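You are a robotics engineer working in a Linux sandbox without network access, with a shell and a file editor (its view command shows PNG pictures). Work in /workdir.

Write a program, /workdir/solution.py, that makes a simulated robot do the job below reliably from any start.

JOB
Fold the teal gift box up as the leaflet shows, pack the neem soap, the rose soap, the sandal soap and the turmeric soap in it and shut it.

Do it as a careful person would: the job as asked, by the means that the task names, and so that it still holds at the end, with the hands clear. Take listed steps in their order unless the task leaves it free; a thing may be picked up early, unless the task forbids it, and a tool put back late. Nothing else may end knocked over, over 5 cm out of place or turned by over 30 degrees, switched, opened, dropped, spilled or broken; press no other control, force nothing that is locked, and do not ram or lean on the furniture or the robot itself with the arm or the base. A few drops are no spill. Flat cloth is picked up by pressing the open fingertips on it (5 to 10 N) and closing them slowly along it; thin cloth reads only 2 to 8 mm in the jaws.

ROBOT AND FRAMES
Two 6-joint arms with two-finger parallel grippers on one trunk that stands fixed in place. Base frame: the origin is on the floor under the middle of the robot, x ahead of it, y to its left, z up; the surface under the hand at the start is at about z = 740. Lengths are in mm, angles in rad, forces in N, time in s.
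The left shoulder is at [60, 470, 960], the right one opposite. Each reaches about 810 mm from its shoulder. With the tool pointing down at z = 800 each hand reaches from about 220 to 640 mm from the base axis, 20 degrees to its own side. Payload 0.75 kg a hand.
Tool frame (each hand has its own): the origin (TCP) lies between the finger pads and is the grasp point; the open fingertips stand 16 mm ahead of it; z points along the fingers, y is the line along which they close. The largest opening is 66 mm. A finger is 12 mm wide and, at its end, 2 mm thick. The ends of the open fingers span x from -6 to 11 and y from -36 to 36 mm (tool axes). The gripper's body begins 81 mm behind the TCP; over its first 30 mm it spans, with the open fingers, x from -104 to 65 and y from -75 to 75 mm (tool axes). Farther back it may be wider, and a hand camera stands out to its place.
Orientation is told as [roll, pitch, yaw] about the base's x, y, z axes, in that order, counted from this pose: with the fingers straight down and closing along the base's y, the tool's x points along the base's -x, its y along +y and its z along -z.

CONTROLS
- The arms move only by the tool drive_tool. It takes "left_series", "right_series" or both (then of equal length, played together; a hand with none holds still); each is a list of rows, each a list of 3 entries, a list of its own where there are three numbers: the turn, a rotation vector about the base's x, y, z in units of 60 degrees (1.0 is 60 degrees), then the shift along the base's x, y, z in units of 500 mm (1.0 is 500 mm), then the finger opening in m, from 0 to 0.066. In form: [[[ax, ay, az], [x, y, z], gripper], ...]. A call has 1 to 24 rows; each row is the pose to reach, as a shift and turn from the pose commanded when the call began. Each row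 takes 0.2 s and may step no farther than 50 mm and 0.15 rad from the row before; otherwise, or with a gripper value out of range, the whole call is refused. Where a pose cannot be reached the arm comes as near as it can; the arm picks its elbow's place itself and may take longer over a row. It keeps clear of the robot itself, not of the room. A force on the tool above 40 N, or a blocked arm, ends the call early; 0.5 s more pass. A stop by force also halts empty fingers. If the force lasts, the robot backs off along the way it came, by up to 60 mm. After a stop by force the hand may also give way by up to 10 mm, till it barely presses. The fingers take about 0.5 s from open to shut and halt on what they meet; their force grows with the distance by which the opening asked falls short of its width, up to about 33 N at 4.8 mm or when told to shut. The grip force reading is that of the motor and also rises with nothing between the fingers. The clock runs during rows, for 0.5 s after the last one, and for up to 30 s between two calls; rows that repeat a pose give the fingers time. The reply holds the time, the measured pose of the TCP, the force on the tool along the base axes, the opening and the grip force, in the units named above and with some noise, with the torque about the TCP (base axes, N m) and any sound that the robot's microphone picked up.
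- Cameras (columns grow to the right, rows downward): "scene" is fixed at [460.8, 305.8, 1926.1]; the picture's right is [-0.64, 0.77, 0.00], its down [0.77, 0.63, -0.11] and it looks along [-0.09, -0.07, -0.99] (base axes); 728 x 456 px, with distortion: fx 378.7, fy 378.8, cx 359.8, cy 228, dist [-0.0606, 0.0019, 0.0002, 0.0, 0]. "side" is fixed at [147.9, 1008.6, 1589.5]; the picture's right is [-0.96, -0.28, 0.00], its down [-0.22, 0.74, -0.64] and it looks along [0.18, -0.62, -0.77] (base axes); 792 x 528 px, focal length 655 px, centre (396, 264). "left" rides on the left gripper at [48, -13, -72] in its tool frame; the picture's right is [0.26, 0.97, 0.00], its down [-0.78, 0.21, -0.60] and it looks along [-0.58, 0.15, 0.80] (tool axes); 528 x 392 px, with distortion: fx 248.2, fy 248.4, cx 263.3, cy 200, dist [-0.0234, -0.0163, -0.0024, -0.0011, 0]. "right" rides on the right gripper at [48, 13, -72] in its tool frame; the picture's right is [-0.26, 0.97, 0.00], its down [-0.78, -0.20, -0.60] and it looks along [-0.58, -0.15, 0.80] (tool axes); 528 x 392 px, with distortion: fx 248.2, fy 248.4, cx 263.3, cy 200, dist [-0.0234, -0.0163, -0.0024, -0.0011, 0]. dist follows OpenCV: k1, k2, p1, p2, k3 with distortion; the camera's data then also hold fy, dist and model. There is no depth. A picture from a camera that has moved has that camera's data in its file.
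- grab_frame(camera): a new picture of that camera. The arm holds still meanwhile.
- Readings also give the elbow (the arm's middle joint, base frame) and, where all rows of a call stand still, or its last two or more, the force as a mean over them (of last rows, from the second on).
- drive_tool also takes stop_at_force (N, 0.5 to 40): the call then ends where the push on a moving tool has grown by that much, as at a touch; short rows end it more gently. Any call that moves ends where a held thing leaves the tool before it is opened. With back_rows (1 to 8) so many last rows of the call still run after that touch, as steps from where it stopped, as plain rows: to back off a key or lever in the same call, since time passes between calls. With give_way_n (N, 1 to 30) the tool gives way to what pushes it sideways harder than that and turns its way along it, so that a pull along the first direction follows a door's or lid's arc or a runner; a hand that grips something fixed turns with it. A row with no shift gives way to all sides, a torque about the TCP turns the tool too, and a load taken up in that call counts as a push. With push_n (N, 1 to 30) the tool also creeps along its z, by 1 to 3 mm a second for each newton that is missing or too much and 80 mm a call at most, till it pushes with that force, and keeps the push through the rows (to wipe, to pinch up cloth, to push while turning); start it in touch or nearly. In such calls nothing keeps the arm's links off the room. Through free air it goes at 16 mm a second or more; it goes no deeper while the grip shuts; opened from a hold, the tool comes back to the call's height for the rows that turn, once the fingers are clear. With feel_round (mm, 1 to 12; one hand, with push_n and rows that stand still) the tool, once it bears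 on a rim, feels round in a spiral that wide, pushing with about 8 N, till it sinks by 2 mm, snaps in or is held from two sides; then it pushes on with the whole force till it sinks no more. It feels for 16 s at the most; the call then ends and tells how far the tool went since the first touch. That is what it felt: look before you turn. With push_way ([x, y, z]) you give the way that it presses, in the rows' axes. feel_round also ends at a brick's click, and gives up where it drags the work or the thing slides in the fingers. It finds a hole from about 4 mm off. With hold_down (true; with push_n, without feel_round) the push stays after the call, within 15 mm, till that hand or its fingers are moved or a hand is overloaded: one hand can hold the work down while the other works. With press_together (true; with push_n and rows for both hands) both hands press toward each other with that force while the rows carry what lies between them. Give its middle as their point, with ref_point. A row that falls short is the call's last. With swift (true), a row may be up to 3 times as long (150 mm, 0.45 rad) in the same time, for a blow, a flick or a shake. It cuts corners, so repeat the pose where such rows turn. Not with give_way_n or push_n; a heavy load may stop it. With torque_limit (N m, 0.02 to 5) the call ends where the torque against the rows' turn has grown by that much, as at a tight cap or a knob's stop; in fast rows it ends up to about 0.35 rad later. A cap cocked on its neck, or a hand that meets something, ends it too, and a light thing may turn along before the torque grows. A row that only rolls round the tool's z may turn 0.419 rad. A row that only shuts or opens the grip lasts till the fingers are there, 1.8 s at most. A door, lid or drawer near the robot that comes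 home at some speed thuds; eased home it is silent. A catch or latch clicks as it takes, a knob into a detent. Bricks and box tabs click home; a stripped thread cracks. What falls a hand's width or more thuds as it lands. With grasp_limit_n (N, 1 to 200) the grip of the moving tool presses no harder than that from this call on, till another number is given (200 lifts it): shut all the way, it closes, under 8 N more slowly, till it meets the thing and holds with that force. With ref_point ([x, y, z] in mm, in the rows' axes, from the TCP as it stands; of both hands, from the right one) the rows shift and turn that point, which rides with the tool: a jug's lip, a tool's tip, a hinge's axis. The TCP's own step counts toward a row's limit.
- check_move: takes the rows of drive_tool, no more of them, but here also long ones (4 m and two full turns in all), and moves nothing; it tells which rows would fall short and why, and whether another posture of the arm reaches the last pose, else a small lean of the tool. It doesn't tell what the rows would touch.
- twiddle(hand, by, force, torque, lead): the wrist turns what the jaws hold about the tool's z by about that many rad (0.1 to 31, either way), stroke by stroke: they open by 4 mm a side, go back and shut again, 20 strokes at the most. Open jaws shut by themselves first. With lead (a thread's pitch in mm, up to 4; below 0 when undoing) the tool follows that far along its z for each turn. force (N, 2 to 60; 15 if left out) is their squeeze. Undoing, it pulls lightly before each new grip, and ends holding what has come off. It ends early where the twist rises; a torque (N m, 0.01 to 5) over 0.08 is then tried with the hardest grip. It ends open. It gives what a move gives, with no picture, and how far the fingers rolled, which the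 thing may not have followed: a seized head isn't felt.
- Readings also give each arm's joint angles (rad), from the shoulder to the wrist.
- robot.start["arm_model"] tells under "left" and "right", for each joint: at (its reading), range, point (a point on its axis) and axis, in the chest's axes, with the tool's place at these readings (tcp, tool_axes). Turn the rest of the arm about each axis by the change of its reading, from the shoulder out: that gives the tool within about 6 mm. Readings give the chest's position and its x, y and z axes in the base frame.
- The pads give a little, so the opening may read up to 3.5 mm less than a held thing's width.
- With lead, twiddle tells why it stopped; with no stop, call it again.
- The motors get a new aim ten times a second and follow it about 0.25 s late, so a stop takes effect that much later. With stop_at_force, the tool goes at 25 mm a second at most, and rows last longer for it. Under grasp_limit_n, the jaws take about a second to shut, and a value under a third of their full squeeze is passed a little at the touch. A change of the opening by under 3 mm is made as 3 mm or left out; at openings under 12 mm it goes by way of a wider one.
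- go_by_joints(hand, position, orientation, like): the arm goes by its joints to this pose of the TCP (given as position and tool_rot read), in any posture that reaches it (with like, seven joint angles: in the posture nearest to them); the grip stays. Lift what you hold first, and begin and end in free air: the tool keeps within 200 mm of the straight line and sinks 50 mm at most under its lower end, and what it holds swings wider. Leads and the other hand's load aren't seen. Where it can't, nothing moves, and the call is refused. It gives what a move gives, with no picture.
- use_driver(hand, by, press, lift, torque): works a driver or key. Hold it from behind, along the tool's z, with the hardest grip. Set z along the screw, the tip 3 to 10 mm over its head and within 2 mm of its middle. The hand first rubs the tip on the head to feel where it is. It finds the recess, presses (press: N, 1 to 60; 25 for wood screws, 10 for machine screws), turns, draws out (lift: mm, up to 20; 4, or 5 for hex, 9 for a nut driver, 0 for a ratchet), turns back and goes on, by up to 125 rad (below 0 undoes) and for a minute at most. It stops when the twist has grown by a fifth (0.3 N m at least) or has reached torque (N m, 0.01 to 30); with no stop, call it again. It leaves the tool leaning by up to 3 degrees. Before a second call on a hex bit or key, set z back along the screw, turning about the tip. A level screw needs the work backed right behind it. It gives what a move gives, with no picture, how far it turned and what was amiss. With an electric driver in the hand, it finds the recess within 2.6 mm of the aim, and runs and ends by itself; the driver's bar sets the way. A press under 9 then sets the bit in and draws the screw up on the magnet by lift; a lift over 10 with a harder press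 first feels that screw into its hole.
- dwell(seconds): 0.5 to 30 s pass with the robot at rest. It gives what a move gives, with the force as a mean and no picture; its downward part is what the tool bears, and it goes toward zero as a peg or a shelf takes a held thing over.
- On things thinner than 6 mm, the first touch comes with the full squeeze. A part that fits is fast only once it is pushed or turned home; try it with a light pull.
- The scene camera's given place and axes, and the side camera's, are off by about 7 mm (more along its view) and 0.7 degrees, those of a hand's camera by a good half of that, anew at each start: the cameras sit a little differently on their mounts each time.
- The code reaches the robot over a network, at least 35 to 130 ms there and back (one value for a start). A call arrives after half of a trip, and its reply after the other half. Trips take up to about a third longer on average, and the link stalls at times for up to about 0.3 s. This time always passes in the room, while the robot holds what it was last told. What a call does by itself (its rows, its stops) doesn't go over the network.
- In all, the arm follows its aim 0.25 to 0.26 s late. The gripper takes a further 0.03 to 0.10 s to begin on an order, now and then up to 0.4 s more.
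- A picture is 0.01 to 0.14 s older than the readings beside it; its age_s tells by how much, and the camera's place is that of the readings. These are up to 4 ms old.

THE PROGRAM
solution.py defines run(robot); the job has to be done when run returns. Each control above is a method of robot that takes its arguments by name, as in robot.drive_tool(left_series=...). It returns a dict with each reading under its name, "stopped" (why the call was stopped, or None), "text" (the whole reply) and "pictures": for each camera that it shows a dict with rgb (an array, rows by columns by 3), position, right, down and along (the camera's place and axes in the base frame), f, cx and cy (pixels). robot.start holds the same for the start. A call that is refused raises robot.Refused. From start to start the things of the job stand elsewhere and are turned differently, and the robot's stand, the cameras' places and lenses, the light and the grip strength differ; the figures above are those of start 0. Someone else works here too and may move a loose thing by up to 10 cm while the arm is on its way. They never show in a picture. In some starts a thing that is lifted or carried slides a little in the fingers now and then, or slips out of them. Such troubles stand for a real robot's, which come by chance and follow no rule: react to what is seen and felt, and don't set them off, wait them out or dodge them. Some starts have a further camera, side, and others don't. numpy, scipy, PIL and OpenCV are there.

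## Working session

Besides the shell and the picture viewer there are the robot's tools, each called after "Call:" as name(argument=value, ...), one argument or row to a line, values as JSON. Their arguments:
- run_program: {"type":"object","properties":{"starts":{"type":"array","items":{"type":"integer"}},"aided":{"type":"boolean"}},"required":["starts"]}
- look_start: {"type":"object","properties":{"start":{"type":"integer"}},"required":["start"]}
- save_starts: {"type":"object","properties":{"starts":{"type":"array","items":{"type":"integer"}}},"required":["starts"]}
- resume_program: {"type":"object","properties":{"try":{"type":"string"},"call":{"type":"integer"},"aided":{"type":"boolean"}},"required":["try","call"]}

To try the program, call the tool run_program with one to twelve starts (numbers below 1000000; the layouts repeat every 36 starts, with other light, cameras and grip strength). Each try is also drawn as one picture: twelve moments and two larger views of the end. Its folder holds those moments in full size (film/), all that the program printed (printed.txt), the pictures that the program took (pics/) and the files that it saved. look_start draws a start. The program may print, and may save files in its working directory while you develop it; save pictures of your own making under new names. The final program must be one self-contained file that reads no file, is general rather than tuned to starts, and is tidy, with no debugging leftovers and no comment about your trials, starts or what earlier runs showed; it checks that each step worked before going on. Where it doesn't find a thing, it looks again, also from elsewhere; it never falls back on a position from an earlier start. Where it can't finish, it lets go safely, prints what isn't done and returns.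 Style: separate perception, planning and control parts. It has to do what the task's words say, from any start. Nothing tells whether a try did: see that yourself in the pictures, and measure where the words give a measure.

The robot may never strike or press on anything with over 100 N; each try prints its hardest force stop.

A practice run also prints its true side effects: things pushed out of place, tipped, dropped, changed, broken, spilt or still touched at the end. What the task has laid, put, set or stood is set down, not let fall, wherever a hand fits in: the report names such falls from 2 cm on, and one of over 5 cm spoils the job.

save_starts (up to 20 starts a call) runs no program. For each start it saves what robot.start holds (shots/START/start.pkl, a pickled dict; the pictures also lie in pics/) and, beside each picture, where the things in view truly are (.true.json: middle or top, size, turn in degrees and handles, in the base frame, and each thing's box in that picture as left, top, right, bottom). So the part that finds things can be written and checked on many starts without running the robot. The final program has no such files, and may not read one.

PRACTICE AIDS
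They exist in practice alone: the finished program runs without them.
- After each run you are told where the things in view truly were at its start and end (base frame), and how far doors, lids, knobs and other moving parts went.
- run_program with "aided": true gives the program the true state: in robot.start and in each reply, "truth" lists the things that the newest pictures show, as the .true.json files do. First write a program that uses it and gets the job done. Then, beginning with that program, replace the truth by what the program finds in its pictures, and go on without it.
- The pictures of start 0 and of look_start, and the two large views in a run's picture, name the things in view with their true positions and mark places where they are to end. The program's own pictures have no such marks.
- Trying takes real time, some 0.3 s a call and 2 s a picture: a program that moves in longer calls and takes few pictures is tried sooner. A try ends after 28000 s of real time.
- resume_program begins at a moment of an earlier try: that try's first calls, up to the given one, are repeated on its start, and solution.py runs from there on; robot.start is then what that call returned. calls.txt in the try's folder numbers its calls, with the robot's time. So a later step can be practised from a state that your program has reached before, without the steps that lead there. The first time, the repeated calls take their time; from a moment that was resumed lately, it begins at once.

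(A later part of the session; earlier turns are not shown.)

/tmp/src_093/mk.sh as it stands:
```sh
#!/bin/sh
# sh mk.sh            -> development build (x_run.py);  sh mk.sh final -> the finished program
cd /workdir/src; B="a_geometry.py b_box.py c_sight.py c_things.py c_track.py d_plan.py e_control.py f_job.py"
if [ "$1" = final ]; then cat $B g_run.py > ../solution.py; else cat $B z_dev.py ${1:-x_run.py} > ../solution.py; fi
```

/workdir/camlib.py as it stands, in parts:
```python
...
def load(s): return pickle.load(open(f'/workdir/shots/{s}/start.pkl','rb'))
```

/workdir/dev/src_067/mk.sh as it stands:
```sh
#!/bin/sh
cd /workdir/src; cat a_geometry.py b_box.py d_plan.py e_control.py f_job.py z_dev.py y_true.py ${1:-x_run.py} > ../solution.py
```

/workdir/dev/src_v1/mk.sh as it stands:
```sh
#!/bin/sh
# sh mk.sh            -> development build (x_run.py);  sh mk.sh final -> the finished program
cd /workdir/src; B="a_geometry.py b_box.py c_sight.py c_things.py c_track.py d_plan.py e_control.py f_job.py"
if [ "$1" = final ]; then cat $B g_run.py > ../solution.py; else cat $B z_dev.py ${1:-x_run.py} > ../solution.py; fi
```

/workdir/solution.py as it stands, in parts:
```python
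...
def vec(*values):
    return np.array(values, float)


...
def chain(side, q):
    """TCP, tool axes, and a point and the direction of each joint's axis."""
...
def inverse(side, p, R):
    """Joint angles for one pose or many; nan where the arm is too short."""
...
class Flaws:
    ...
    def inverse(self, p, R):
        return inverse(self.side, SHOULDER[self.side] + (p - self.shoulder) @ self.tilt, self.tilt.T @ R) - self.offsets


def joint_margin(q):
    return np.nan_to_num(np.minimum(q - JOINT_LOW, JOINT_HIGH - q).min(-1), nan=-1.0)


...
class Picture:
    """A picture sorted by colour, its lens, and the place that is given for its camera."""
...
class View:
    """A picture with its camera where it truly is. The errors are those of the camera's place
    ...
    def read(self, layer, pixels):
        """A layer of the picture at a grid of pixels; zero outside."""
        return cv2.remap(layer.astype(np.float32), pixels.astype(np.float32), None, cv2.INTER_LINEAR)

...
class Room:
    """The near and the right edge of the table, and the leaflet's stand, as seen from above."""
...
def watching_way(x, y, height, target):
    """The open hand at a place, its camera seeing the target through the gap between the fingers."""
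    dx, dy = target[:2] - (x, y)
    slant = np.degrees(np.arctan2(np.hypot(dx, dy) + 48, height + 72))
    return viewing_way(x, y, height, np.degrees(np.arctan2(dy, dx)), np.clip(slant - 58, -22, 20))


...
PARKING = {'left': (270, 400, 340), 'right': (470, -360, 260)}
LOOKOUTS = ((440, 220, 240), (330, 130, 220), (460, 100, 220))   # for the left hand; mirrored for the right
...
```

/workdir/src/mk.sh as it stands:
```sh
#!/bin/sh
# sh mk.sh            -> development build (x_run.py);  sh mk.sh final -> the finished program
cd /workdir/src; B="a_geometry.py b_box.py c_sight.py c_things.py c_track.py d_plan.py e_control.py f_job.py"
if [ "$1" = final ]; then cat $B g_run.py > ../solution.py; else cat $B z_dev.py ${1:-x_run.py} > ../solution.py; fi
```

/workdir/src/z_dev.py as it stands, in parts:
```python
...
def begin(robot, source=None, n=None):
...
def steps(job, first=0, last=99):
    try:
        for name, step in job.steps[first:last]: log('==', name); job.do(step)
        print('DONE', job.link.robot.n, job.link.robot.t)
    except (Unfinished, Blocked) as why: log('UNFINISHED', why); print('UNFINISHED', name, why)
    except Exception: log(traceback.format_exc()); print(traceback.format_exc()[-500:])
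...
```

```bash
cd /workdir && cat > /tmp/t4.py <<'EOF'
import pickle,sys,numpy as np
np.set_printoptions(precision=0,suppress=True,linewidth=200)
G={}; exec(open('/workdir/solution.py').read(),G); globals().update(G)
print('edges',sorted(int(Room(View(Picture('scene',pickle.load(open(f'/workdir/shots/{n}/start.pkl','rb'))['pictures']['scene']),np.zeros(6))).right) for n in range(36)))
def show(tag,w):
    q=inverse('right',w.p,w.R); pts=chain('right',q)[2]; A=np.linspace(pts[2],pts[3],9)
    print(tag,'elbow',pts[2],'wrist',pts[3],'margin %.2f'%joint_margin(q),'roll %.1f'%q[5],'max z at y<-330',A[A[:,1]<-330,2].max(initial=0).round())
for box,tray in ((vec(360,-40,95),vec(520,-310,0)),(vec(340,-10,72),vec(480,-230,0)),(vec(400,-60,95),vec(450,-380,0))):
    show('park',watching_way(*PARKING['right'],box))
    for x,y,h in LOOKOUTS:
        for t in (tray,box): show(f'{x},{y} {t[:2]}',watching_way(x,-y,h,t))
EOF
python3 /tmp/t4.py
```

```text
edges [-488, -484, -472, -468, -448, -440, -436, -436, -436, -432, -428, -428, -424, -424, -420, -416, -404, -404, -400, -392, -392, -392, -388, -384, -384, -384, -364, -360, -336, -336, -332, -328, -324, -312, -308, -272]
park elbow [ 179. -429. 1239.] wrist [ 460. -332. 1197.] margin 0.76 roll -1.5 max z at y<-330 1239.0
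440,220 [ 520. -310.] elbow [ 219. -398. 1211.] wrist [ 490. -276. 1165.] margin 0.66 roll 1.2 max z at y<-330 1211.0
440,220 [360. -40.] elbow [ 190. -355. 1212.] wrist [ 412. -158. 1168.] margin 0.66 roll -1.2 max z at y<-330 1212.0
330,130 [ 520. -310.] elbow [ 158. -367. 1231.] wrist [ 358. -157. 1156.] margin 0.88 roll 1.5 max z at y<-330 1231.0
330,130 [360. -40.] elbow [ 181. -301. 1185.] wrist [ 354.  -59. 1145.] margin 0.39 roll -0.3 max z at y<-330 0.0
460,100 [ 520. -310.] elbow [ 237. -334. 1169.] wrist [ 475. -152. 1152.] margin 0.60 roll 1.9 max z at y<-330 1169.0
460,100 [360. -40.] elbow [ 206. -293. 1162.] wrist [ 396.  -62. 1145.] margin 0.57 roll -1.7 max z at y<-330 0.0
park elbow [ 180. -431. 1239.] wrist [ 462. -340. 1199.] margin 0.77 roll -1.6 max z at y<-330 1239.0
440,220 [ 480. -230.] elbow [ 246. -375. 1183.] wrist [ 513. -238. 1165.] margin 0.40 roll 0.7 max z at y<-330 1183.0
440,220 [340. -10.] elbow [ 189. -361. 1215.] wrist [ 416. -170. 1172.] margin 0.70 roll -1.3 max z at y<-330 1215.0
330,130 [ 480. -230.] elbow [ 174. -365. 1224.] wrist [ 387. -168. 1148.] margin 0.79 roll 1.3 max z at y<-330 1224.0
330,130 [340. -10.] elbow [ 172. -302. 1190.] wrist [ 336.  -55. 1145.] margin 0.44 roll -0.5 max z at y<-330 0.0
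460,100 [ 480. -230.] elbow [ 230. -348. 1183.] wrist [ 471. -174. 1145.] margin 0.66 roll 2.0 max z at y<-330 1183.0
460,100 [340. -10.] elbow [ 210. -287. 1154.] wrist [ 400.  -55. 1145.] margin 0.53 roll -1.6 max z at y<-330 0.0
park elbow [ 182. -425. 1237.] wrist [ 461. -323. 1196.] margin 0.74 roll -1.4 max z at y<-330 1237.0
440,220 [ 450. -380.] elbow [ 179. -416. 1236.] wrist [ 445. -295. 1165.] margin 0.97 roll 1.8 max z at y<-330 1236.0
440,220 [400. -60.] elbow [ 200. -346. 1202.] wrist [ 422. -147. 1165.] margin 0.57 roll -1.1 max z at y<-330 1202.0
330,130 [ 450. -380.] elbow [ 149. -374. 1236.] wrist [ 345. -161. 1157.] margin 0.96 roll 1.9 max z at y<-330 1236.0
330,130 [400. -60.] elbow [ 194. -307. 1182.] wrist [ 383.  -77. 1145.] margin 0.37 roll 0.1 max z at y<-330 0.0
460,100 [ 450. -380.] elbow [ 230. -327. 1170.] wrist [ 459. -133. 1157.] margin 0.61 roll 2.3 max z at y<-330 0.0
460,100 [400. -60.] elbow [ 208. -290. 1159.] wrist [ 398.  -59. 1145.] margin 0.55 roll -1.6 max z at y<-330 0.0
```

```bash
cd /workdir/src && cat > x_run.py <<'EOF'
def run(robot):
    steps(begin(robot), 0, 99)
EOF
sh mk.sh && cd .. && python3 -c "exec(open('solution.py').read())"
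```

```text
(no output)
```

Call:
run_program(
  starts=[122,123,127,129,130,131,132,133,134,135,138,141],
  aided=true,
)

```text
start 122: the program ran to its end; ended at 1591 s after 748 calls; force stops 0; side effects: none; picture: runs/106_start122/film.png
truly, at the start (base frame, mm): teal gift box middle [406.0, 202.0, 741.0], turned -90.0 degrees; neem soap middle [447.0, -41.0, 754.0], turned -78.0 degrees; teal gift box inside top [407.0, 202.0, 743.0], turned -90.0 degrees; rose soap middle [364.0, -55.0, 754.0], turned -83.0 degrees; sandal soap middle [464.0, -143.0, 754.0], turned -85.0 degrees; turmeric soap middle [381.0, -157.0, 754.0], turned -79.0 degrees; guest soap tray middle [414.0, -99.0, 747.0], turned -171.0 degrees; teal gift box right front ear middle [313.0, 77.0, 741.0], turned to -0.0 degrees (shut 90.0, open 0.0); teal gift box inner wall middle [261.0, 203.0, 741.0], turned to -0.0 degrees (shut 90.0, open 0.0); teal gift box wall top middle [288.0, 203.0, 741.0], turned to -0.0 degrees (shut 90.0, open 0.0); teal gift box front wall middle [315.0, 202.0, 741.0], turned to -0.0 degrees (shut 90.0, open 0.0); teal gift box right side middle [405.0, 76.0, 741.0], turned to 0.0 degrees (shut 90.0, open 0.0); teal gift box right back ear middle [495.0, 76.0, 741.0], turned to 0.0 degrees (shut 90.0, open 0.0); teal gift box left front ear middle [314.0, 328.0, 741.0], turned to -0.0 degrees (shut 90.0, open 0.0); teal gift box back wall middle [497.0, 201.0, 741.0], turned to -0.0 degrees (shut 90.0, open 0.0); teal gift box left side middle [406.0, 328.0, 741.0], turned to 0.0 degrees (shut 90.0, open 0.0)
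truly, at the end (base frame, mm): teal gift box middle [399.0, 146.0, 741.0], turned -18.0 degrees; neem soap middle [351.0, 139.0, 753.0], turned 164.0 degrees; teal gift box inside top [399.0, 147.0, 743.0], turned -18.0 degrees; rose soap middle [430.0, 115.0, 753.0], turned -19.0 degrees; sandal soap middle [369.0, 192.0, 753.0], turned -17.0 degrees; turmeric soap middle [450.0, 167.0, 753.0], turned -20.0 degrees; teal gift box left back ear middle [347.0, 229.0, 766.0], turned to 89.4 degrees (shut 90.0, open 0.0); guest soap tray middle [419.0, -106.0, 747.0], turned -170.0 degrees; teal gift box left lid wing middle [307.0, 179.0, 771.0], turned to 87.8 degrees (shut 90.0, open 0.0); teal gift box left side middle [302.0, 176.0, 766.0], turned to 89.8 degrees (shut 90.0, open 0.0); teal gift box back wall middle [419.0, 210.0, 766.0], turned to 87.4 degrees (shut 90.0, open 0.0); teal gift box lid middle [401.0, 152.0, 789.0], turned to 93.0 degrees (shut 90.0, open 0.0); teal gift box left front ear middle [310.0, 107.0, 766.0], turned to 89.6 degrees (shut 90.0, open 0.0); teal gift box right back ear middle [489.0, 183.0, 766.0], turned to 89.4 degrees (shut 90.0, open 0.0); teal gift box wall top middle [379.0, 85.0, 789.0], turned to 94.2 degrees (shut 90.0, open 0.0)
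truly, parts that move: teal gift box right front ear turns from 90 (shut) to 0 (open) degrees: -0 at the start, -21.6 to 148.3 on the way, 89.6 at the end; teal gift box inner wall turns from 90 (shut) to 0 (open) degrees: -0 at the start, -2.7 to 109.2 on the way, 85 at the end; teal gift box wall top turns from 90 (shut) to 0 (open) degrees: -0 at the start, -0.2 to 113.7 on the way, 94.2 at the end; teal gift box front wall turns from 90 (shut) to 0 (open) degrees: -0 at the start, -0.7 to 91.1 on the way, 89.4 at the end; teal gift box right side turns from 90 (shut) to 0 (open) degrees: 0 at the start, 0 to 143.6 on the way, 89.8 at the end; teal gift box right back ear turns from 90 (shut) to 0 (open) degrees: 0 at the start, -21.6 to 149.8 on the way, 89.4 at the end; teal gift box left front ear turns from 90 (shut) to 0 (open) degrees: -0 at the start, -13.3 to 149.6 on the way, 89.6 at the end; teal gift box back wall turns from 90 (shut) to 0 (open) degrees: -0 at the start, -0.6 to 90.5 on the way, 87.4 at the end
DONE 748 1590.9

start 123: the program ran to its end; ended at 1658 s after 765 calls; force stops 0; side effects: none; picture: runs/106_start123/film.png
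truly, at the start (base frame, mm): teal gift box middle [318.0, 171.0, 741.0], turned -84.0 degrees; neem soap middle [445.0, -148.0, 754.0], turned -31.0 degrees; teal gift box inside top [320.0, 172.0, 743.0], turned -84.0 degrees; rose soap middle [398.0, -217.0, 754.0], turned -36.0 degrees; sandal soap middle [531.0, -206.0, 754.0], turned -38.0 degrees; turmeric soap middle [484.0, -276.0, 754.0], turned -32.0 degrees; teal gift box right side middle [331.0, 46.0, 741.0], turned to 0.0 degrees (shut 90.0, open 0.0); teal gift box right back ear middle [420.0, 55.0, 741.0], turned to 0.0 degrees (shut 90.0, open 0.0); teal gift box right front ear middle [239.0, 38.0, 741.0], turned to -0.0 degrees (shut 90.0, open 0.0); teal gift box back wall middle [409.0, 180.0, 741.0], turned to -0.0 degrees (shut 90.0, open 0.0); teal gift box front wall middle [228.0, 163.0, 741.0], turned to -0.0 degrees (shut 90.0, open 0.0); teal gift box right lid wing middle [508.0, 74.0, 741.0], turned to 0.0 degrees (shut 90.0, open 0.0); teal gift box wall top middle [201.0, 160.0, 741.0], turned to -0.0 degrees (shut 90.0, open 0.0); teal gift box lid middle [494.0, 188.0, 741.0], turned to -0.0 degrees (shut 90.0, open 0.0); teal gift box inner wall middle [174.0, 157.0, 741.0], turned to -0.0 degrees (shut 90.0, open 0.0); guest soap tray middle [464.0, -212.0, 747.0], turned -124.0 degrees
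truly, at the end (base frame, mm): teal gift box middle [355.0, 23.0, 741.0], turned 4.0 degrees; neem soap middle [314.0, 5.0, 753.0], turned 4.0 degrees; teal gift box inside top [355.0, 25.0, 743.0], turned 4.0 degrees; rose soap middle [397.0, 12.0, 753.0], turned -176.0 degrees; sandal soap middle [310.0, 57.0, 753.0], turned 4.0 degrees; turmeric soap middle [398.0, 63.0, 753.0], turned -176.0 degrees; guest soap tray middle [466.0, -217.0, 747.0], turned -128.0 degrees; teal gift box wall top middle [359.0, -40.0, 789.0], turned to 90.9 degrees (shut 90.0, open 0.0); teal gift box right front ear middle [432.0, -35.0, 766.0], turned to 89.6 degrees (shut 90.0, open 0.0); teal gift box front wall middle [360.0, -43.0, 766.0], turned to 89.4 degrees (shut 90.0, open 0.0); teal gift box inner wall middle [359.0, -36.0, 766.0], turned to 88.3 degrees (shut 90.0, open 0.0); teal gift box lid flap middle [359.0, -32.0, 770.0], turned to 87.0 degrees (shut 90.0, open 0.0); box leaflet middle [579.0, 563.0, 873.0], turned -90.0 degrees; teal gift box left front ear middle [287.0, -45.0, 766.0], turned to 89.6 degrees (shut 90.0, open 0.0); teal gift box back wall middle [350.0, 91.0, 766.0], turned to 87.4 degrees (shut 90.0, open 0.0); teal gift box left back ear middle [276.0, 81.0, 766.0], turned to 89.4 degrees (shut 90.0, open 0.0)
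truly, parts that move: teal gift box right side turns from 90 (shut) to 0 (open) degrees: 0 at the start, 0 to 139.9 on the way, 89.3 at the end; teal gift box right back ear turns from 90 (shut) to 0 (open) degrees: 0 at the start, -11.1 to 149 on the way, 89.7 at the end; teal gift box right front ear turns from 90 (shut) to 0 (open) degrees: -0 at the start, -11.1 to 147.8 on the way, 89.6 at the end; teal gift box back wall turns from 90 (shut) to 0 (open) degrees: -0 at the start, -2.3 to 90.5 on the way, 87.4 at the end; teal gift box front wall turns from 90 (shut) to 0 (open) degrees: -0 at the start, -0.5 to 90.5 on the way, 89.4 at the end; teal gift box right lid wing turns from 90 (shut) to 0 (open) degrees: 0 at the start, 0 to 157.5 on the way, 90.6 at the end; teal gift box wall top turns from 90 (shut) to 0 (open) degrees: -0 at the start, -0.1 to 105 on the way, 90.9 at the end; teal gift box lid turns from 90 (shut) to 0 (open) degrees: -0 at the start, -0.2 to 92.6 on the way, 92.6 at the end
DONE 765 1657.6

start 127: the program ran to its end; ended at 1674 s after 791 calls; force stops 0; side effects: none; picture: runs/106_start127/film.png
truly, at the start (base frame, mm): teal gift box middle [275.0, 112.0, 741.0], turned -120.0 degrees; neem soap middle [422.0, -205.0, 754.0], turned -65.0 degrees; teal gift box inside top [276.0, 111.0, 743.0], turned -120.0 degrees; rose soap middle [344.0, -236.0, 754.0], turned -70.0 degrees; sandal soap middle [461.0, -301.0, 754.0], turned -72.0 degrees; turmeric soap middle [383.0, -332.0, 754.0], turned -66.0 degrees; guest soap tray middle [403.0, -268.0, 747.0], turned -158.0 degrees; teal gift box back wall middle [353.0, 66.0, 741.0], turned to -0.0 degrees (shut 90.0, open 0.0); teal gift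 box right side middle [212.0, 3.0, 741.0], turned to 0.0 degrees (shut 90.0, open 0.0); teal gift box right lid wing middle [372.0, -78.0, 741.0], turned to 0.0 degrees (shut 90.0, open 0.0); teal gift box right back ear middle [290.0, -42.0, 741.0], turned to 0.0 degrees (shut 90.0, open 0.0); teal gift box front wall middle [197.0, 158.0, 741.0], turned to -0.0 degrees (shut 90.0, open 0.0); teal gift box lid middle [427.0, 23.0, 741.0], turned to -0.0 degrees (shut 90.0, open 0.0); teal gift box wall top middle [173.0, 172.0, 741.0], turned to -0.0 degrees (shut 90.0, open 0.0); teal gift box left side middle [338.0, 220.0, 741.0], turned to 0.0 degrees (shut 90.0, open 0.0); teal gift box left back ear middle [416.0, 175.0, 741.0], turned to 0.0 degrees (shut 90.0, open 0.0)
truly, at the end (base frame, mm): teal gift box middle [359.0, -53.0, 741.0], turned 9.0 degrees; neem soap middle [320.0, -74.0, 753.0], turned -172.0 degrees; teal gift box inside top [359.0, -51.0, 743.0], turned 9.0 degrees; rose soap middle [404.0, -63.0, 753.0], turned 10.0 degrees; sandal soap middle [315.0, -24.0, 753.0], turned 9.0 degrees; turmeric soap middle [397.0, -13.0, 753.0], turned -171.0 degrees; guest soap tray middle [402.0, -278.0, 747.0], turned -159.0 degrees; teal gift box wall top middle [369.0, -116.0, 789.0], turned to 91.4 degrees (shut 90.0, open 0.0); teal gift box front wall middle [369.0, -119.0, 766.0], turned to 89.4 degrees (shut 90.0, open 0.0); teal gift box inner wall middle [368.0, -112.0, 766.0], turned to 87.9 degrees (shut 90.0, open 0.0); teal gift box lid flap middle [368.0, -109.0, 769.0], turned to 89.3 degrees (shut 90.0, open 0.0); teal gift box left front ear middle [297.0, -127.0, 766.0], turned to 89.6 degrees (shut 90.0, open 0.0); teal gift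 box lid middle [359.0, -48.0, 789.0], turned to 90.7 degrees (shut 90.0, open 0.0); teal gift box right lid wing middle [454.0, -36.0, 771.0], turned to 92.6 degrees (shut 90.0, open 0.0); teal gift box right side middle [460.0, -38.0, 766.0], turned to 89.6 degrees (shut 90.0, open 0.0); box leaflet middle [526.0, 576.0, 873.0], turned -92.0 degrees
truly, parts that move: teal gift box back wall turns from 90 (shut) to 0 (open) degrees: -0 at the start, -1.9 to 90.5 on the way, 89.8 at the end; teal gift box right side turns from 90 (shut) to 0 (open) degrees: 0 at the start, 0 to 145.1 on the way, 89.6 at the end; teal gift box right lid wing turns from 90 (shut) to 0 (open) degrees: 0 at the start, 0 to 155.7 on the way, 92.6 at the end; teal gift box right back ear turns from 90 (shut) to 0 (open) degrees: 0 at the start, -20.7 to 147.5 on the way, 89.9 at the end; teal gift box front wall turns from 90 (shut) to 0 (open) degrees: -0 at the start, -2.1 to 90.6 on the way, 89.4 at the end; teal gift box lid turns from 90 (shut) to 0 (open) degrees: -0 at the start, -0.1 to 90.7 on the way, 90.7 at the end; teal gift box wall top turns from 90 (shut) to 0 (open) degrees: -0 at the start, -0.1 to 107.4 on the way, 91.4 at the end; teal gift box left side turns from 90 (shut) to 0 (open) degrees: 0 at the start, 0 to 143.6 on the way, 89.7 at the end
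DONE 791 1673.6

start 129: the program ran to its end; ended at 1746 s after 819 calls; force stops 1, the hardest at 40 N; side effects: none; picture: runs/106_start129/film.png
truly, at the start (base frame, mm): teal gift box middle [366.0, 105.0, 741.0], turned -83.0 degrees; neem soap middle [398.0, -183.0, 754.0], turned -22.0 degrees; teal gift box inside top [368.0, 106.0, 743.0], turned -83.0 degrees; rose soap middle [362.0, -259.0, 754.0], turned -27.0 degrees; sandal soap middle [492.0, -227.0, 754.0], turned -29.0 degrees; turmeric soap middle [456.0, -303.0, 754.0], turned -23.0 degrees; guest soap tray middle [427.0, -243.0, 747.0], turned -115.0 degrees; teal gift box right front ear middle [288.0, -30.0, 741.0], turned to -0.0 degrees (shut 90.0, open 0.0); teal gift box front wall middle [276.0, 95.0, 741.0], turned to -0.0 degrees (shut 90.0, open 0.0); teal gift box wall top middle [249.0, 92.0, 741.0], turned to -0.0 degrees (shut 90.0, open 0.0); teal gift box inner wall middle [222.0, 89.0, 741.0], turned to -0.0 degrees (shut 90.0, open 0.0); teal gift box right side middle [380.0, -19.0, 741.0], turned to 0.0 degrees (shut 90.0, open 0.0); teal gift box right back ear middle [470.0, -9.0, 741.0], turned to 0.0 degrees (shut 90.0, open 0.0); teal gift box back wall middle [456.0, 116.0, 741.0], turned to -0.0 degrees (shut 90.0, open 0.0); teal gift box left front ear middle [260.0, 220.0, 741.0], turned to -0.0 degrees (shut 90.0, open 0.0); teal gift box left side middle [352.0, 230.0, 741.0], turned to 0.0 degrees (shut 90.0, open 0.0)
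truly, at the end (base frame, mm): teal gift box middle [357.0, -16.0, 741.0], turned 3.0 degrees; neem soap middle [317.0, -36.0, 753.0], turned 3.0 degrees; teal gift box inside top [357.0, -14.0, 743.0], turned 3.0 degrees; rose soap middle [399.0, -32.0, 753.0], turned -178.0 degrees; sandal soap middle [314.0, 16.0, 753.0], turned 4.0 degrees; turmeric soap middle [394.0, 22.0, 753.0], turned -177.0 degrees; guest soap tray middle [418.0, -239.0, 747.0], turned -116.0 degrees; teal gift box wall top middle [360.0, -80.0, 790.0], turned to 89.9 degrees (shut 90.0, open 0.0); teal gift box right front ear middle [433.0, -76.0, 766.0], turned to 89.6 degrees (shut 90.0, open 0.0); teal gift box front wall middle [360.0, -83.0, 766.0], turned to 89.4 degrees (shut 90.0, open 0.0); teal gift box inner wall middle [360.0, -76.0, 766.0], turned to 89.3 degrees (shut 90.0, open 0.0); teal gift box lid flap middle [360.0, -72.0, 770.0], turned to 89.9 degrees (shut 90.0, open 0.0); teal gift box left front ear middle [288.0, -83.0, 766.0], turned to 89.6 degrees (shut 90.0, open 0.0); teal gift box right lid wing middle [453.0, -9.0, 772.0], turned to 93.9 degrees (shut 90.0, open 0.0); teal gift box right side middle [459.0, -11.0, 766.0], turned to 89.2 degrees (shut 90.0, open 0.0); teal gift box lid middle [357.0, -11.0, 789.0], turned to 90.2 degrees (shut 90.0, open 0.0)
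truly, parts that move: teal gift box right front ear turns from 90 (shut) to 0 (open) degrees: -0 at the start, -19.7 to 148.8 on the way, 89.6 at the end; teal gift box front wall turns from 90 (shut) to 0 (open) degrees: -0 at the start, -2.6 to 90.5 on the way, 89.4 at the end; teal gift box wall top turns from 90 (shut) to 0 (open) degrees: -0 at the start, -0.1 to 107.9 on the way, 89.9 at the end; teal gift box inner wall turns from 90 (shut) to 0 (open) degrees: -0 at the start, -2.7 to 109.6 on the way, 89.3 at the end; teal gift box right side turns from 90 (shut) to 0 (open) degrees: 0 at the start, 0 to 143.2 on the way, 89.2 at the end; teal gift box right back ear turns from 90 (shut) to 0 (open) degrees: 0 at the start, -19.7 to 147.6 on the way, 89.8 at the end; teal gift box back wall turns from 90 (shut) to 0 (open) degrees: -0 at the start, -1.5 to 90.5 on the way, 90.2 at the end; teal gift box left front ear turns from 90 (shut) to 0 (open) degrees: -0 at the start, -30.5 to 151.3 on the way, 89.6 at the end
DONE 819 1746.1

start 130: the program ran to its end; ended at 1639 s after 762 calls; force stops 0; side effects: none; picture: runs/106_start130/film.png
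truly, at the start (base frame, mm): teal gift box middle [402.0, 149.0, 741.0], turned -81.0 degrees; neem soap middle [512.0, -225.0, 754.0], turned 121.0 degrees; teal gift box inside top [404.0, 149.0, 743.0], turned -81.0 degrees; rose soap middle [586.0, -185.0, 754.0], turned 116.0 degrees; sandal soap middle [463.0, -133.0, 754.0], turned 114.0 degrees; turmeric soap middle [536.0, -93.0, 754.0], turned 120.0 degrees; teal gift box front wall middle [313.0, 135.0, 741.0], turned to -0.0 degrees (shut 90.0, open 0.0); teal gift box wall top middle [286.0, 131.0, 741.0], turned to -0.0 degrees (shut 90.0, open 0.0); teal gift box inner wall middle [259.0, 127.0, 741.0], turned to -0.0 degrees (shut 90.0, open 0.0); teal gift box right front ear middle [330.0, 11.0, 741.0], turned to -0.0 degrees (shut 90.0, open 0.0); teal gift box right side middle [421.0, 25.0, 741.0], turned to 0.0 degrees (shut 90.0, open 0.0); teal gift box left front ear middle [292.0, 259.0, 741.0], turned to -0.0 degrees (shut 90.0, open 0.0); teal gift box back wall middle [492.0, 163.0, 741.0], turned to -0.0 degrees (shut 90.0, open 0.0); teal gift box left side middle [383.0, 273.0, 741.0], turned to 0.0 degrees (shut 90.0, open 0.0); guest soap tray middle [524.0, -159.0, 747.0], turned 28.0 degrees; teal gift box right back ear middle [510.0, 39.0, 741.0], turned to 0.0 degrees (shut 90.0, open 0.0)
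truly, at the end (base frame, mm): teal gift box middle [368.0, 41.0, 741.0], turned -18.0 degrees; neem soap middle [322.0, 38.0, 753.0], turned 162.0 degrees; teal gift box inside top [368.0, 43.0, 743.0], turned -18.0 degrees; rose soap middle [404.0, 8.0, 753.0], turned -16.0 degrees; sandal soap middle [337.0, 88.0, 753.0], turned 162.0 degrees; turmeric soap middle [415.0, 60.0, 753.0], turned -18.0 degrees; guest soap tray middle [529.0, -167.0, 747.0], turned 28.0 degrees; teal gift box right front ear middle [417.0, -41.0, 766.0], turned to 89.6 degrees (shut 90.0, open 0.0); teal gift box left back ear middle [316.0, 125.0, 766.0], turned to 89.4 degrees (shut 90.0, open 0.0); teal gift box wall top middle [348.0, -19.0, 789.0], turned to 91.8 degrees (shut 90.0, open 0.0); teal gift box front wall middle [347.0, -22.0, 766.0], turned to 89.4 degrees (shut 90.0, open 0.0); teal gift box inner wall middle [349.0, -15.0, 766.0], turned to 87.3 degrees (shut 90.0, open 0.0); teal gift box lid flap middle [351.0, -11.0, 770.0], turned to 87.0 degrees (shut 90.0, open 0.0); teal gift box back wall middle [389.0, 106.0, 766.0], turned to 87.4 degrees (shut 90.0, open 0.0); teal gift box right side middle [465.0, 10.0, 766.0], turned to 89.5 degrees (shut 90.0, open 0.0); teal gift box right lid wing middle [462.0, 16.0, 772.0], turned to 89.7 degrees (shut 90.0, open 0.0)
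truly, parts that move: teal gift box front wall turns from 90 (shut) to 0 (open) degrees: -0 at the start, -0.7 to 90.5 on the way, 89.4 at the end; teal gift box wall top turns from 90 (shut) to 0 (open) degrees: -0 at the start, -0.1 to 106.9 on the way, 91.8 at the end; teal gift box inner wall turns from 90 (shut) to 0 (open) degrees: -0 at the start, -2.8 to 110.8 on the way, 87.3 at the end; teal gift box right front ear turns from 90 (shut) to 0 (open) degrees: -0 at the start, -23.2 to 148 on the way, 89.6 at the end; teal gift box right side turns from 90 (shut) to 0 (open) degrees: 0 at the start, 0 to 144.2 on the way, 89.5 at the end; teal gift box left front ear turns from 90 (shut) to 0 (open) degrees: -0 at the start, -22.3 to 152.7 on the way, 89.6 at the end; teal gift box back wall turns from 90 (shut) to 0 (open) degrees: -0 at the start, -3.3 to 90.5 on the way, 87.4 at the end; teal gift box left side turns from 90 (shut) to 0 (open) degrees: 0 at the start, 0 to 144.1 on the way, 89.6 at the end
DONE 762 1638.7

start 131: the program ran to its end; ended at 1571 s after 750 calls; force stops 1, the hardest at 40 N; side effects: none; picture: runs/106_start131/film.png
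truly, at the start (base frame, mm): teal gift box middle [417.0, 279.0, 741.0], turned -90.0 degrees; neem soap middle [566.0, -66.0, 754.0], turned -131.0 degrees; teal gift box inside top [418.0, 279.0, 743.0], turned -90.0 degrees; rose soap middle [506.0, -8.0, 754.0], turned -136.0 degrees; sandal soap middle [494.0, -141.0, 754.0], turned -138.0 degrees; turmeric soap middle [433.0, -82.0, 754.0], turned -132.0 degrees; teal gift box right front ear middle [324.0, 154.0, 741.0], turned to -0.0 degrees (shut 90.0, open 0.0); teal gift box front wall middle [326.0, 279.0, 741.0], turned to -0.0 degrees (shut 90.0, open 0.0); guest soap tray middle [500.0, -74.0, 747.0], turned 136.0 degrees; teal gift box wall top middle [298.0, 279.0, 741.0], turned to -0.0 degrees (shut 90.0, open 0.0); teal gift box right side middle [416.0, 153.0, 741.0], turned to 0.0 degrees (shut 90.0, open 0.0); teal gift box inner wall middle [272.0, 279.0, 741.0], turned to -0.0 degrees (shut 90.0, open 0.0); teal gift box right back ear middle [506.0, 153.0, 741.0], turned to 0.0 degrees (shut 90.0, open 0.0); teal gift box back wall middle [507.0, 279.0, 741.0], turned to -0.0 degrees (shut 90.0, open 0.0); teal gift box left front ear middle [325.0, 405.0, 741.0], turned to -0.0 degrees (shut 90.0, open 0.0); teal gift box left side middle [417.0, 405.0, 741.0], turned to 0.0 degrees (shut 90.0, open 0.0)
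truly, at the end (base frame, mm): teal gift box middle [389.0, 156.0, 741.0], turned -16.0 degrees; neem soap middle [348.0, 147.0, 753.0], turned 166.0 degrees; teal gift box inside top [389.0, 157.0, 743.0], turned -16.0 degrees; rose soap middle [422.0, 125.0, 753.0], turned -16.0 degrees; sandal soap middle [357.0, 202.0, 753.0], turned -14.0 degrees; turmeric soap middle [436.0, 179.0, 753.0], turned -16.0 degrees; teal gift box left back ear middle [334.0, 237.0, 766.0], turned to 89.5 degrees (shut 90.0, open 0.0); guest soap tray middle [500.0, -81.0, 747.0], turned 137.0 degrees; teal gift box left lid wing middle [296.0, 185.0, 770.0], turned to 87.7 degrees (shut 90.0, open 0.0); teal gift box left side middle [291.0, 183.0, 766.0], turned to 89.4 degrees (shut 90.0, open 0.0); teal gift box back wall middle [407.0, 220.0, 766.0], turned to 89.0 degrees (shut 90.0, open 0.0); teal gift box lid middle [390.0, 161.0, 788.0], turned to 92.5 degrees (shut 90.0, open 0.0); teal gift box left front ear middle [302.0, 114.0, 766.0], turned to 89.6 degrees (shut 90.0, open 0.0); teal gift box right back ear middle [478.0, 197.0, 766.0], turned to 89.5 degrees (shut 90.0, open 0.0); teal gift box wall top middle [372.0, 94.0, 790.0], turned to 90.5 degrees (shut 90.0, open 0.0)
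truly, parts that move: teal gift box right front ear turns from 90 (shut) to 0 (open) degrees: -0 at the start, -31.9 to 148.6 on the way, 89.6 at the end; teal gift box front wall turns from 90 (shut) to 0 (open) degrees: -0 at the start, -2.2 to 90.6 on the way, 89.4 at the end; teal gift box wall top turns from 90 (shut) to 0 (open) degrees: -0 at the start, -0.1 to 106.6 on the way, 90.5 at the end; teal gift box right side turns from 90 (shut) to 0 (open) degrees: 0 at the start, 0 to 148.4 on the way, 89.4 at the end; teal gift box inner wall turns from 90 (shut) to 0 (open) degrees: -0 at the start, -2.7 to 109.2 on the way, 88.6 at the end; teal gift box right back ear turns from 90 (shut) to 0 (open) degrees: 0 at the start, -31.9 to 147.9 on the way, 89.5 at the end; teal gift box back wall turns from 90 (shut) to 0 (open) degrees: -0 at the start, -2.2 to 90.5 on the way, 89 at the end; teal gift box left front ear turns from 90 (shut) to 0 (open) degrees: -0 at the start, -27.6 to 151.9 on the way, 89.6 at the end
DONE 750 1571.1

start 132: the program ran to its end; ended at 1825 s after 834 calls; force stops 0; side effects: none; picture: runs/106_start132/film.png
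truly, at the start (base frame, mm): teal gift box middle [373.0, 129.0, 741.0], turned -86.0 degrees; neem soap middle [536.0, -227.0, 754.0], turned 141.0 degrees; teal gift box inside top [375.0, 129.0, 743.0], turned -86.0 degrees; rose soap middle [593.0, -165.0, 754.0], turned 136.0 degrees; sandal soap middle [459.0, -158.0, 754.0], turned 134.0 degrees; turmeric soap middle [515.0, -95.0, 754.0], turned 140.0 degrees; guest soap tray middle [526.0, -161.0, 747.0], turned 48.0 degrees; teal gift box right side middle [383.0, 3.0, 741.0], turned to 0.0 degrees (shut 90.0, open 0.0); teal gift box front wall middle [283.0, 122.0, 741.0], turned to -0.0 degrees (shut 90.0, open 0.0); teal gift box wall top middle [256.0, 120.0, 741.0], turned to -0.0 degrees (shut 90.0, open 0.0); teal gift box right front ear middle [291.0, -4.0, 741.0], turned to -0.0 degrees (shut 90.0, open 0.0); teal gift box inner wall middle [229.0, 118.0, 741.0], turned to -0.0 degrees (shut 90.0, open 0.0); teal gift box right back ear middle [473.0, 10.0, 741.0], turned to 0.0 degrees (shut 90.0, open 0.0); teal gift box left front ear middle [272.0, 247.0, 741.0], turned to -0.0 degrees (shut 90.0, open 0.0); teal gift box left side middle [364.0, 254.0, 741.0], turned to 0.0 degrees (shut 90.0, open 0.0); teal gift box back wall middle [464.0, 135.0, 741.0], turned to -0.0 degrees (shut 90.0, open 0.0)
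truly, at the end (base frame, mm): teal gift box middle [352.0, 14.0, 741.0], turned 4.0 degrees; neem soap middle [315.0, -6.0, 753.0], turned -176.0 degrees; teal gift box inside top [352.0, 16.0, 743.0], turned 4.0 degrees; rose soap middle [397.0, 0.0, 753.0], turned 4.0 degrees; sandal soap middle [308.0, 46.0, 753.0], turned -176.0 degrees; turmeric soap middle [390.0, 53.0, 753.0], turned 4.0 degrees; guest soap tray middle [521.0, -168.0, 747.0], turned 48.0 degrees; teal gift box wall top middle [357.0, -49.0, 790.0], turned to 90.6 degrees (shut 90.0, open 0.0); teal gift box right front ear middle [429.0, -44.0, 766.0], turned to 89.6 degrees (shut 90.0, open 0.0); teal gift box front wall middle [357.0, -52.0, 766.0], turned to 89.4 degrees (shut 90.0, open 0.0); teal gift box inner wall middle [356.0, -45.0, 766.0], turned to 88.6 degrees (shut 90.0, open 0.0); teal gift box lid flap middle [356.0, -41.0, 770.0], turned to 87.8 degrees (shut 90.0, open 0.0); teal gift box left front ear middle [284.0, -54.0, 766.0], turned to 89.6 degrees (shut 90.0, open 0.0); box leaflet middle [570.0, 565.0, 873.0], turned -90.0 degrees; teal gift box right side middle [453.0, 22.0, 766.0], turned to 89.3 degrees (shut 90.0, open 0.0); teal gift box right lid wing middle [448.0, 25.0, 772.0], turned to 89.2 degrees (shut 90.0, open 0.0)
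truly, parts that move: teal gift box right side turns from 90 (shut) to 0 (open) degrees: 0 at the start, 0 to 144.7 on the way, 89.3 at the end; teal gift box front wall turns from 90 (shut) to 0 (open) degrees: -0 at the start, -0.8 to 90.8 on the way, 89.4 at the end; teal gift box wall top turns from 90 (shut) to 0 (open) degrees: -0 at the start, -0.1 to 105.9 on the way, 90.6 at the end; teal gift box right front ear turns from 90 (shut) to 0 (open) degrees: -0 at the start, -23.4 to 148.5 on the way, 89.6 at the end; teal gift box inner wall turns from 90 (shut) to 0 (open) degrees: -0 at the start, -2.9 to 110.2 on the way, 88.6 at the end; teal gift box right back ear turns from 90 (shut) to 0 (open) degrees: 0 at the start, -23.4 to 147.3 on the way, 89.3 at the end; teal gift box left front ear turns from 90 (shut) to 0 (open) degrees: -0 at the start, -19.7 to 151.2 on the way, 89.6 at the end; teal gift box left side turns from 90 (shut) to 0 (open) degrees: 0 at the start, 0 to 143.3 on the way, 89.2 at the end
DONE 834 1824.6

start 133: the program ran to its end; ended at 1652 s after 790 calls; force stops 0; side effects: none; picture: runs/106_start133/film.png
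truly, at the start (base frame, mm): teal gift box middle [324.0, 86.0, 741.0], turned -86.0 degrees; neem soap middle [350.0, -369.0, 754.0], turned 112.0 degrees; teal gift box inside top [326.0, 86.0, 743.0], turned -86.0 degrees; rose soap middle [430.0, -342.0, 754.0], turned 107.0 degrees; sandal soap middle [316.0, -271.0, 754.0], turned 105.0 degrees; turmeric soap middle [395.0, -243.0, 754.0], turned 111.0 degrees; guest soap tray middle [373.0, -306.0, 747.0], turned 19.0 degrees; teal gift box right side middle [332.0, -39.0, 741.0], turned to 0.0 degrees (shut 90.0, open 0.0); teal gift box right front ear middle [240.0, -45.0, 741.0], turned to -0.0 degrees (shut 90.0, open 0.0); teal gift box front wall middle [234.0, 81.0, 741.0], turned to -0.0 degrees (shut 90.0, open 0.0); teal gift box wall top middle [206.0, 79.0, 741.0], turned to -0.0 degrees (shut 90.0, open 0.0); teal gift box inner wall middle [180.0, 77.0, 741.0], turned to -0.0 degrees (shut 90.0, open 0.0); teal gift box right back ear middle [422.0, -33.0, 741.0], turned to 0.0 degrees (shut 90.0, open 0.0); teal gift box back wall middle [415.0, 92.0, 741.0], turned to -0.0 degrees (shut 90.0, open 0.0); teal gift box left side middle [317.0, 212.0, 741.0], turned to 0.0 degrees (shut 90.0, open 0.0); teal gift box left front ear middle [224.0, 206.0, 741.0], turned to -0.0 degrees (shut 90.0, open 0.0)
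truly, at the end (base frame, mm): teal gift box middle [335.0, -38.0, 741.0], turned -22.0 degrees; neem soap middle [291.0, -37.0, 753.0], turned 157.0 degrees; teal gift box inside top [336.0, -36.0, 743.0], turned -22.0 degrees; rose soap middle [365.0, -68.0, 753.0], turned -22.0 degrees; sandal soap middle [312.0, 11.0, 753.0], turned 156.0 degrees; turmeric soap middle [387.0, -20.0, 753.0], turned 159.0 degrees; guest soap tray middle [381.0, -308.0, 747.0], turned 19.0 degrees; teal gift box right front ear middle [379.0, -124.0, 765.0], turned to 89.6 degrees (shut 90.0, open 0.0); teal gift box wall top middle [312.0, -97.0, 789.0], turned to 93.6 degrees (shut 90.0, open 0.0); teal gift box right side middle [430.0, -76.0, 766.0], turned to 90.2 degrees (shut 90.0, open 0.0); teal gift box right lid wing middle [426.0, -71.0, 771.0], turned to 94.0 degrees (shut 90.0, open 0.0); teal gift box front wall middle [311.0, -100.0, 766.0], turned to 89.4 degrees (shut 90.0, open 0.0); teal gift box lid flap middle [315.0, -90.0, 769.0], turned to 88.6 degrees (shut 90.0, open 0.0); teal gift box inner wall middle [313.0, -93.0, 766.0], turned to 85.6 degrees (shut 90.0, open 0.0); teal gift box lid middle [338.0, -33.0, 789.0], turned to 91.3 degrees (shut 90.0, open 0.0); teal gift box right back ear middle [428.0, -7.0, 765.0], turned to 89.5 degrees (shut 90.0, open 0.0)
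truly, parts that move: teal gift box right side turns from 90 (shut) to 0 (open) degrees: 0 at the start, 0 to 145.1 on the way, 90.2 at the end; teal gift box right front ear turns from 90 (shut) to 0 (open) degrees: -0 at the start, -25 to 149.3 on the way, 89.6 at the end; teal gift box front wall turns from 90 (shut) to 0 (open) degrees: -0 at the start, -3.4 to 90.7 on the way, 89.4 at the end; teal gift box wall top turns from 90 (shut) to 0 (open) degrees: -0 at the start, -0.1 to 110.2 on the way, 93.6 at the end; teal gift box inner wall turns from 90 (shut) to 0 (open) degrees: -0 at the start, -3.3 to 108.3 on the way, 85.6 at the end; teal gift box right back ear turns from 90 (shut) to 0 (open) degrees: 0 at the start, -24.9 to 147.9 on the way, 89.5 at the end; teal gift box back wall turns from 90 (shut) to 0 (open) degrees: -0 at the start, -0.4 to 90.5 on the way, 89.6 at the end; teal gift box left side turns from 90 (shut) to 0 (open) degrees: 0 at the start, 0 to 141.7 on the way, 89.7 at the end
DONE 790 1652.2

start 134: the program ran to its end; ended at 1972 s after 919 calls; force stops 1, the hardest at 40 N; side effects: soap dish was pushed out of place; picture: runs/106_start134/film.png
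truly, at the start (base frame, mm): teal gift box middle [366.0, 149.0, 741.0], turned -97.0 degrees; neem soap middle [426.0, -270.0, 754.0], turned -176.0 degrees; teal gift box inside top [368.0, 149.0, 743.0], turned -97.0 degrees; rose soap middle [424.0, -186.0, 754.0], turned 179.0 degrees; sandal soap middle [322.0, -273.0, 754.0], turned 177.0 degrees; turmeric soap middle [320.0, -189.0, 754.0], turned -177.0 degrees; teal gift box right side middle [350.0, 25.0, 741.0], turned to 0.0 degrees (shut 90.0, open 0.0); teal gift box right back ear middle [440.0, 14.0, 741.0], turned to 0.0 degrees (shut 90.0, open 0.0); teal gift box right front ear middle [259.0, 36.0, 741.0], turned to -0.0 degrees (shut 90.0, open 0.0); teal gift box front wall middle [276.0, 161.0, 741.0], turned to -0.0 degrees (shut 90.0, open 0.0); teal gift box back wall middle [456.0, 138.0, 741.0], turned to -0.0 degrees (shut 90.0, open 0.0); teal gift box wall top middle [249.0, 164.0, 741.0], turned to -0.0 degrees (shut 90.0, open 0.0); teal gift box inner wall middle [222.0, 168.0, 741.0], turned to -0.0 degrees (shut 90.0, open 0.0); teal gift box right lid wing middle [529.0, 13.0, 741.0], turned to 0.0 degrees (shut 90.0, open 0.0); teal gift box lid middle [541.0, 127.0, 741.0], turned to -0.0 degrees (shut 90.0, open 0.0); guest soap tray middle [373.0, -230.0, 747.0], turned 91.0 degrees
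truly, at the end (base frame, mm): teal gift box middle [420.0, -70.0, 741.0], turned 0.0 degrees; neem soap middle [374.0, -82.0, 753.0], turned 178.0 degrees; teal gift box inside top [420.0, -69.0, 743.0], turned 0.0 degrees; rose soap middle [447.0, -98.0, 753.0], turned -18.0 degrees; sandal soap middle [374.0, -31.0, 753.0], turned 178.0 degrees; turmeric soap middle [458.0, -59.0, 753.0], turned -18.0 degrees; guest soap tray middle [372.0, -346.0, 747.0], turned 91.0 degrees; teal gift box wall top middle [420.0, -134.0, 789.0], turned to 94.8 degrees (shut 90.0, open 0.0); teal gift box right front ear middle [492.0, -134.0, 766.0], turned to 89.6 degrees (shut 90.0, open 0.0); teal gift box front wall middle [420.0, -137.0, 766.0], turned to 89.4 degrees (shut 90.0, open 0.0); teal gift box inner wall middle [420.0, -130.0, 765.0], turned to 84.3 degrees (shut 90.0, open 0.0); teal gift box left front ear middle [348.0, -134.0, 765.0], turned to 89.6 degrees (shut 90.0, open 0.0); teal gift box right side middle [521.0, -70.0, 766.0], turned to 89.8 degrees (shut 90.0, open 0.0); teal gift box left side middle [319.0, -71.0, 766.0], turned to 91.6 degrees (shut 90.0, open 0.0); teal gift box lid flap middle [419.0, 59.0, 892.0], turned to 48.5 degrees (shut 90.0, open 0.0); teal gift box right back ear middle [494.0, -3.0, 766.0], turned to 80.8 degrees (shut 90.0, open 0.0)
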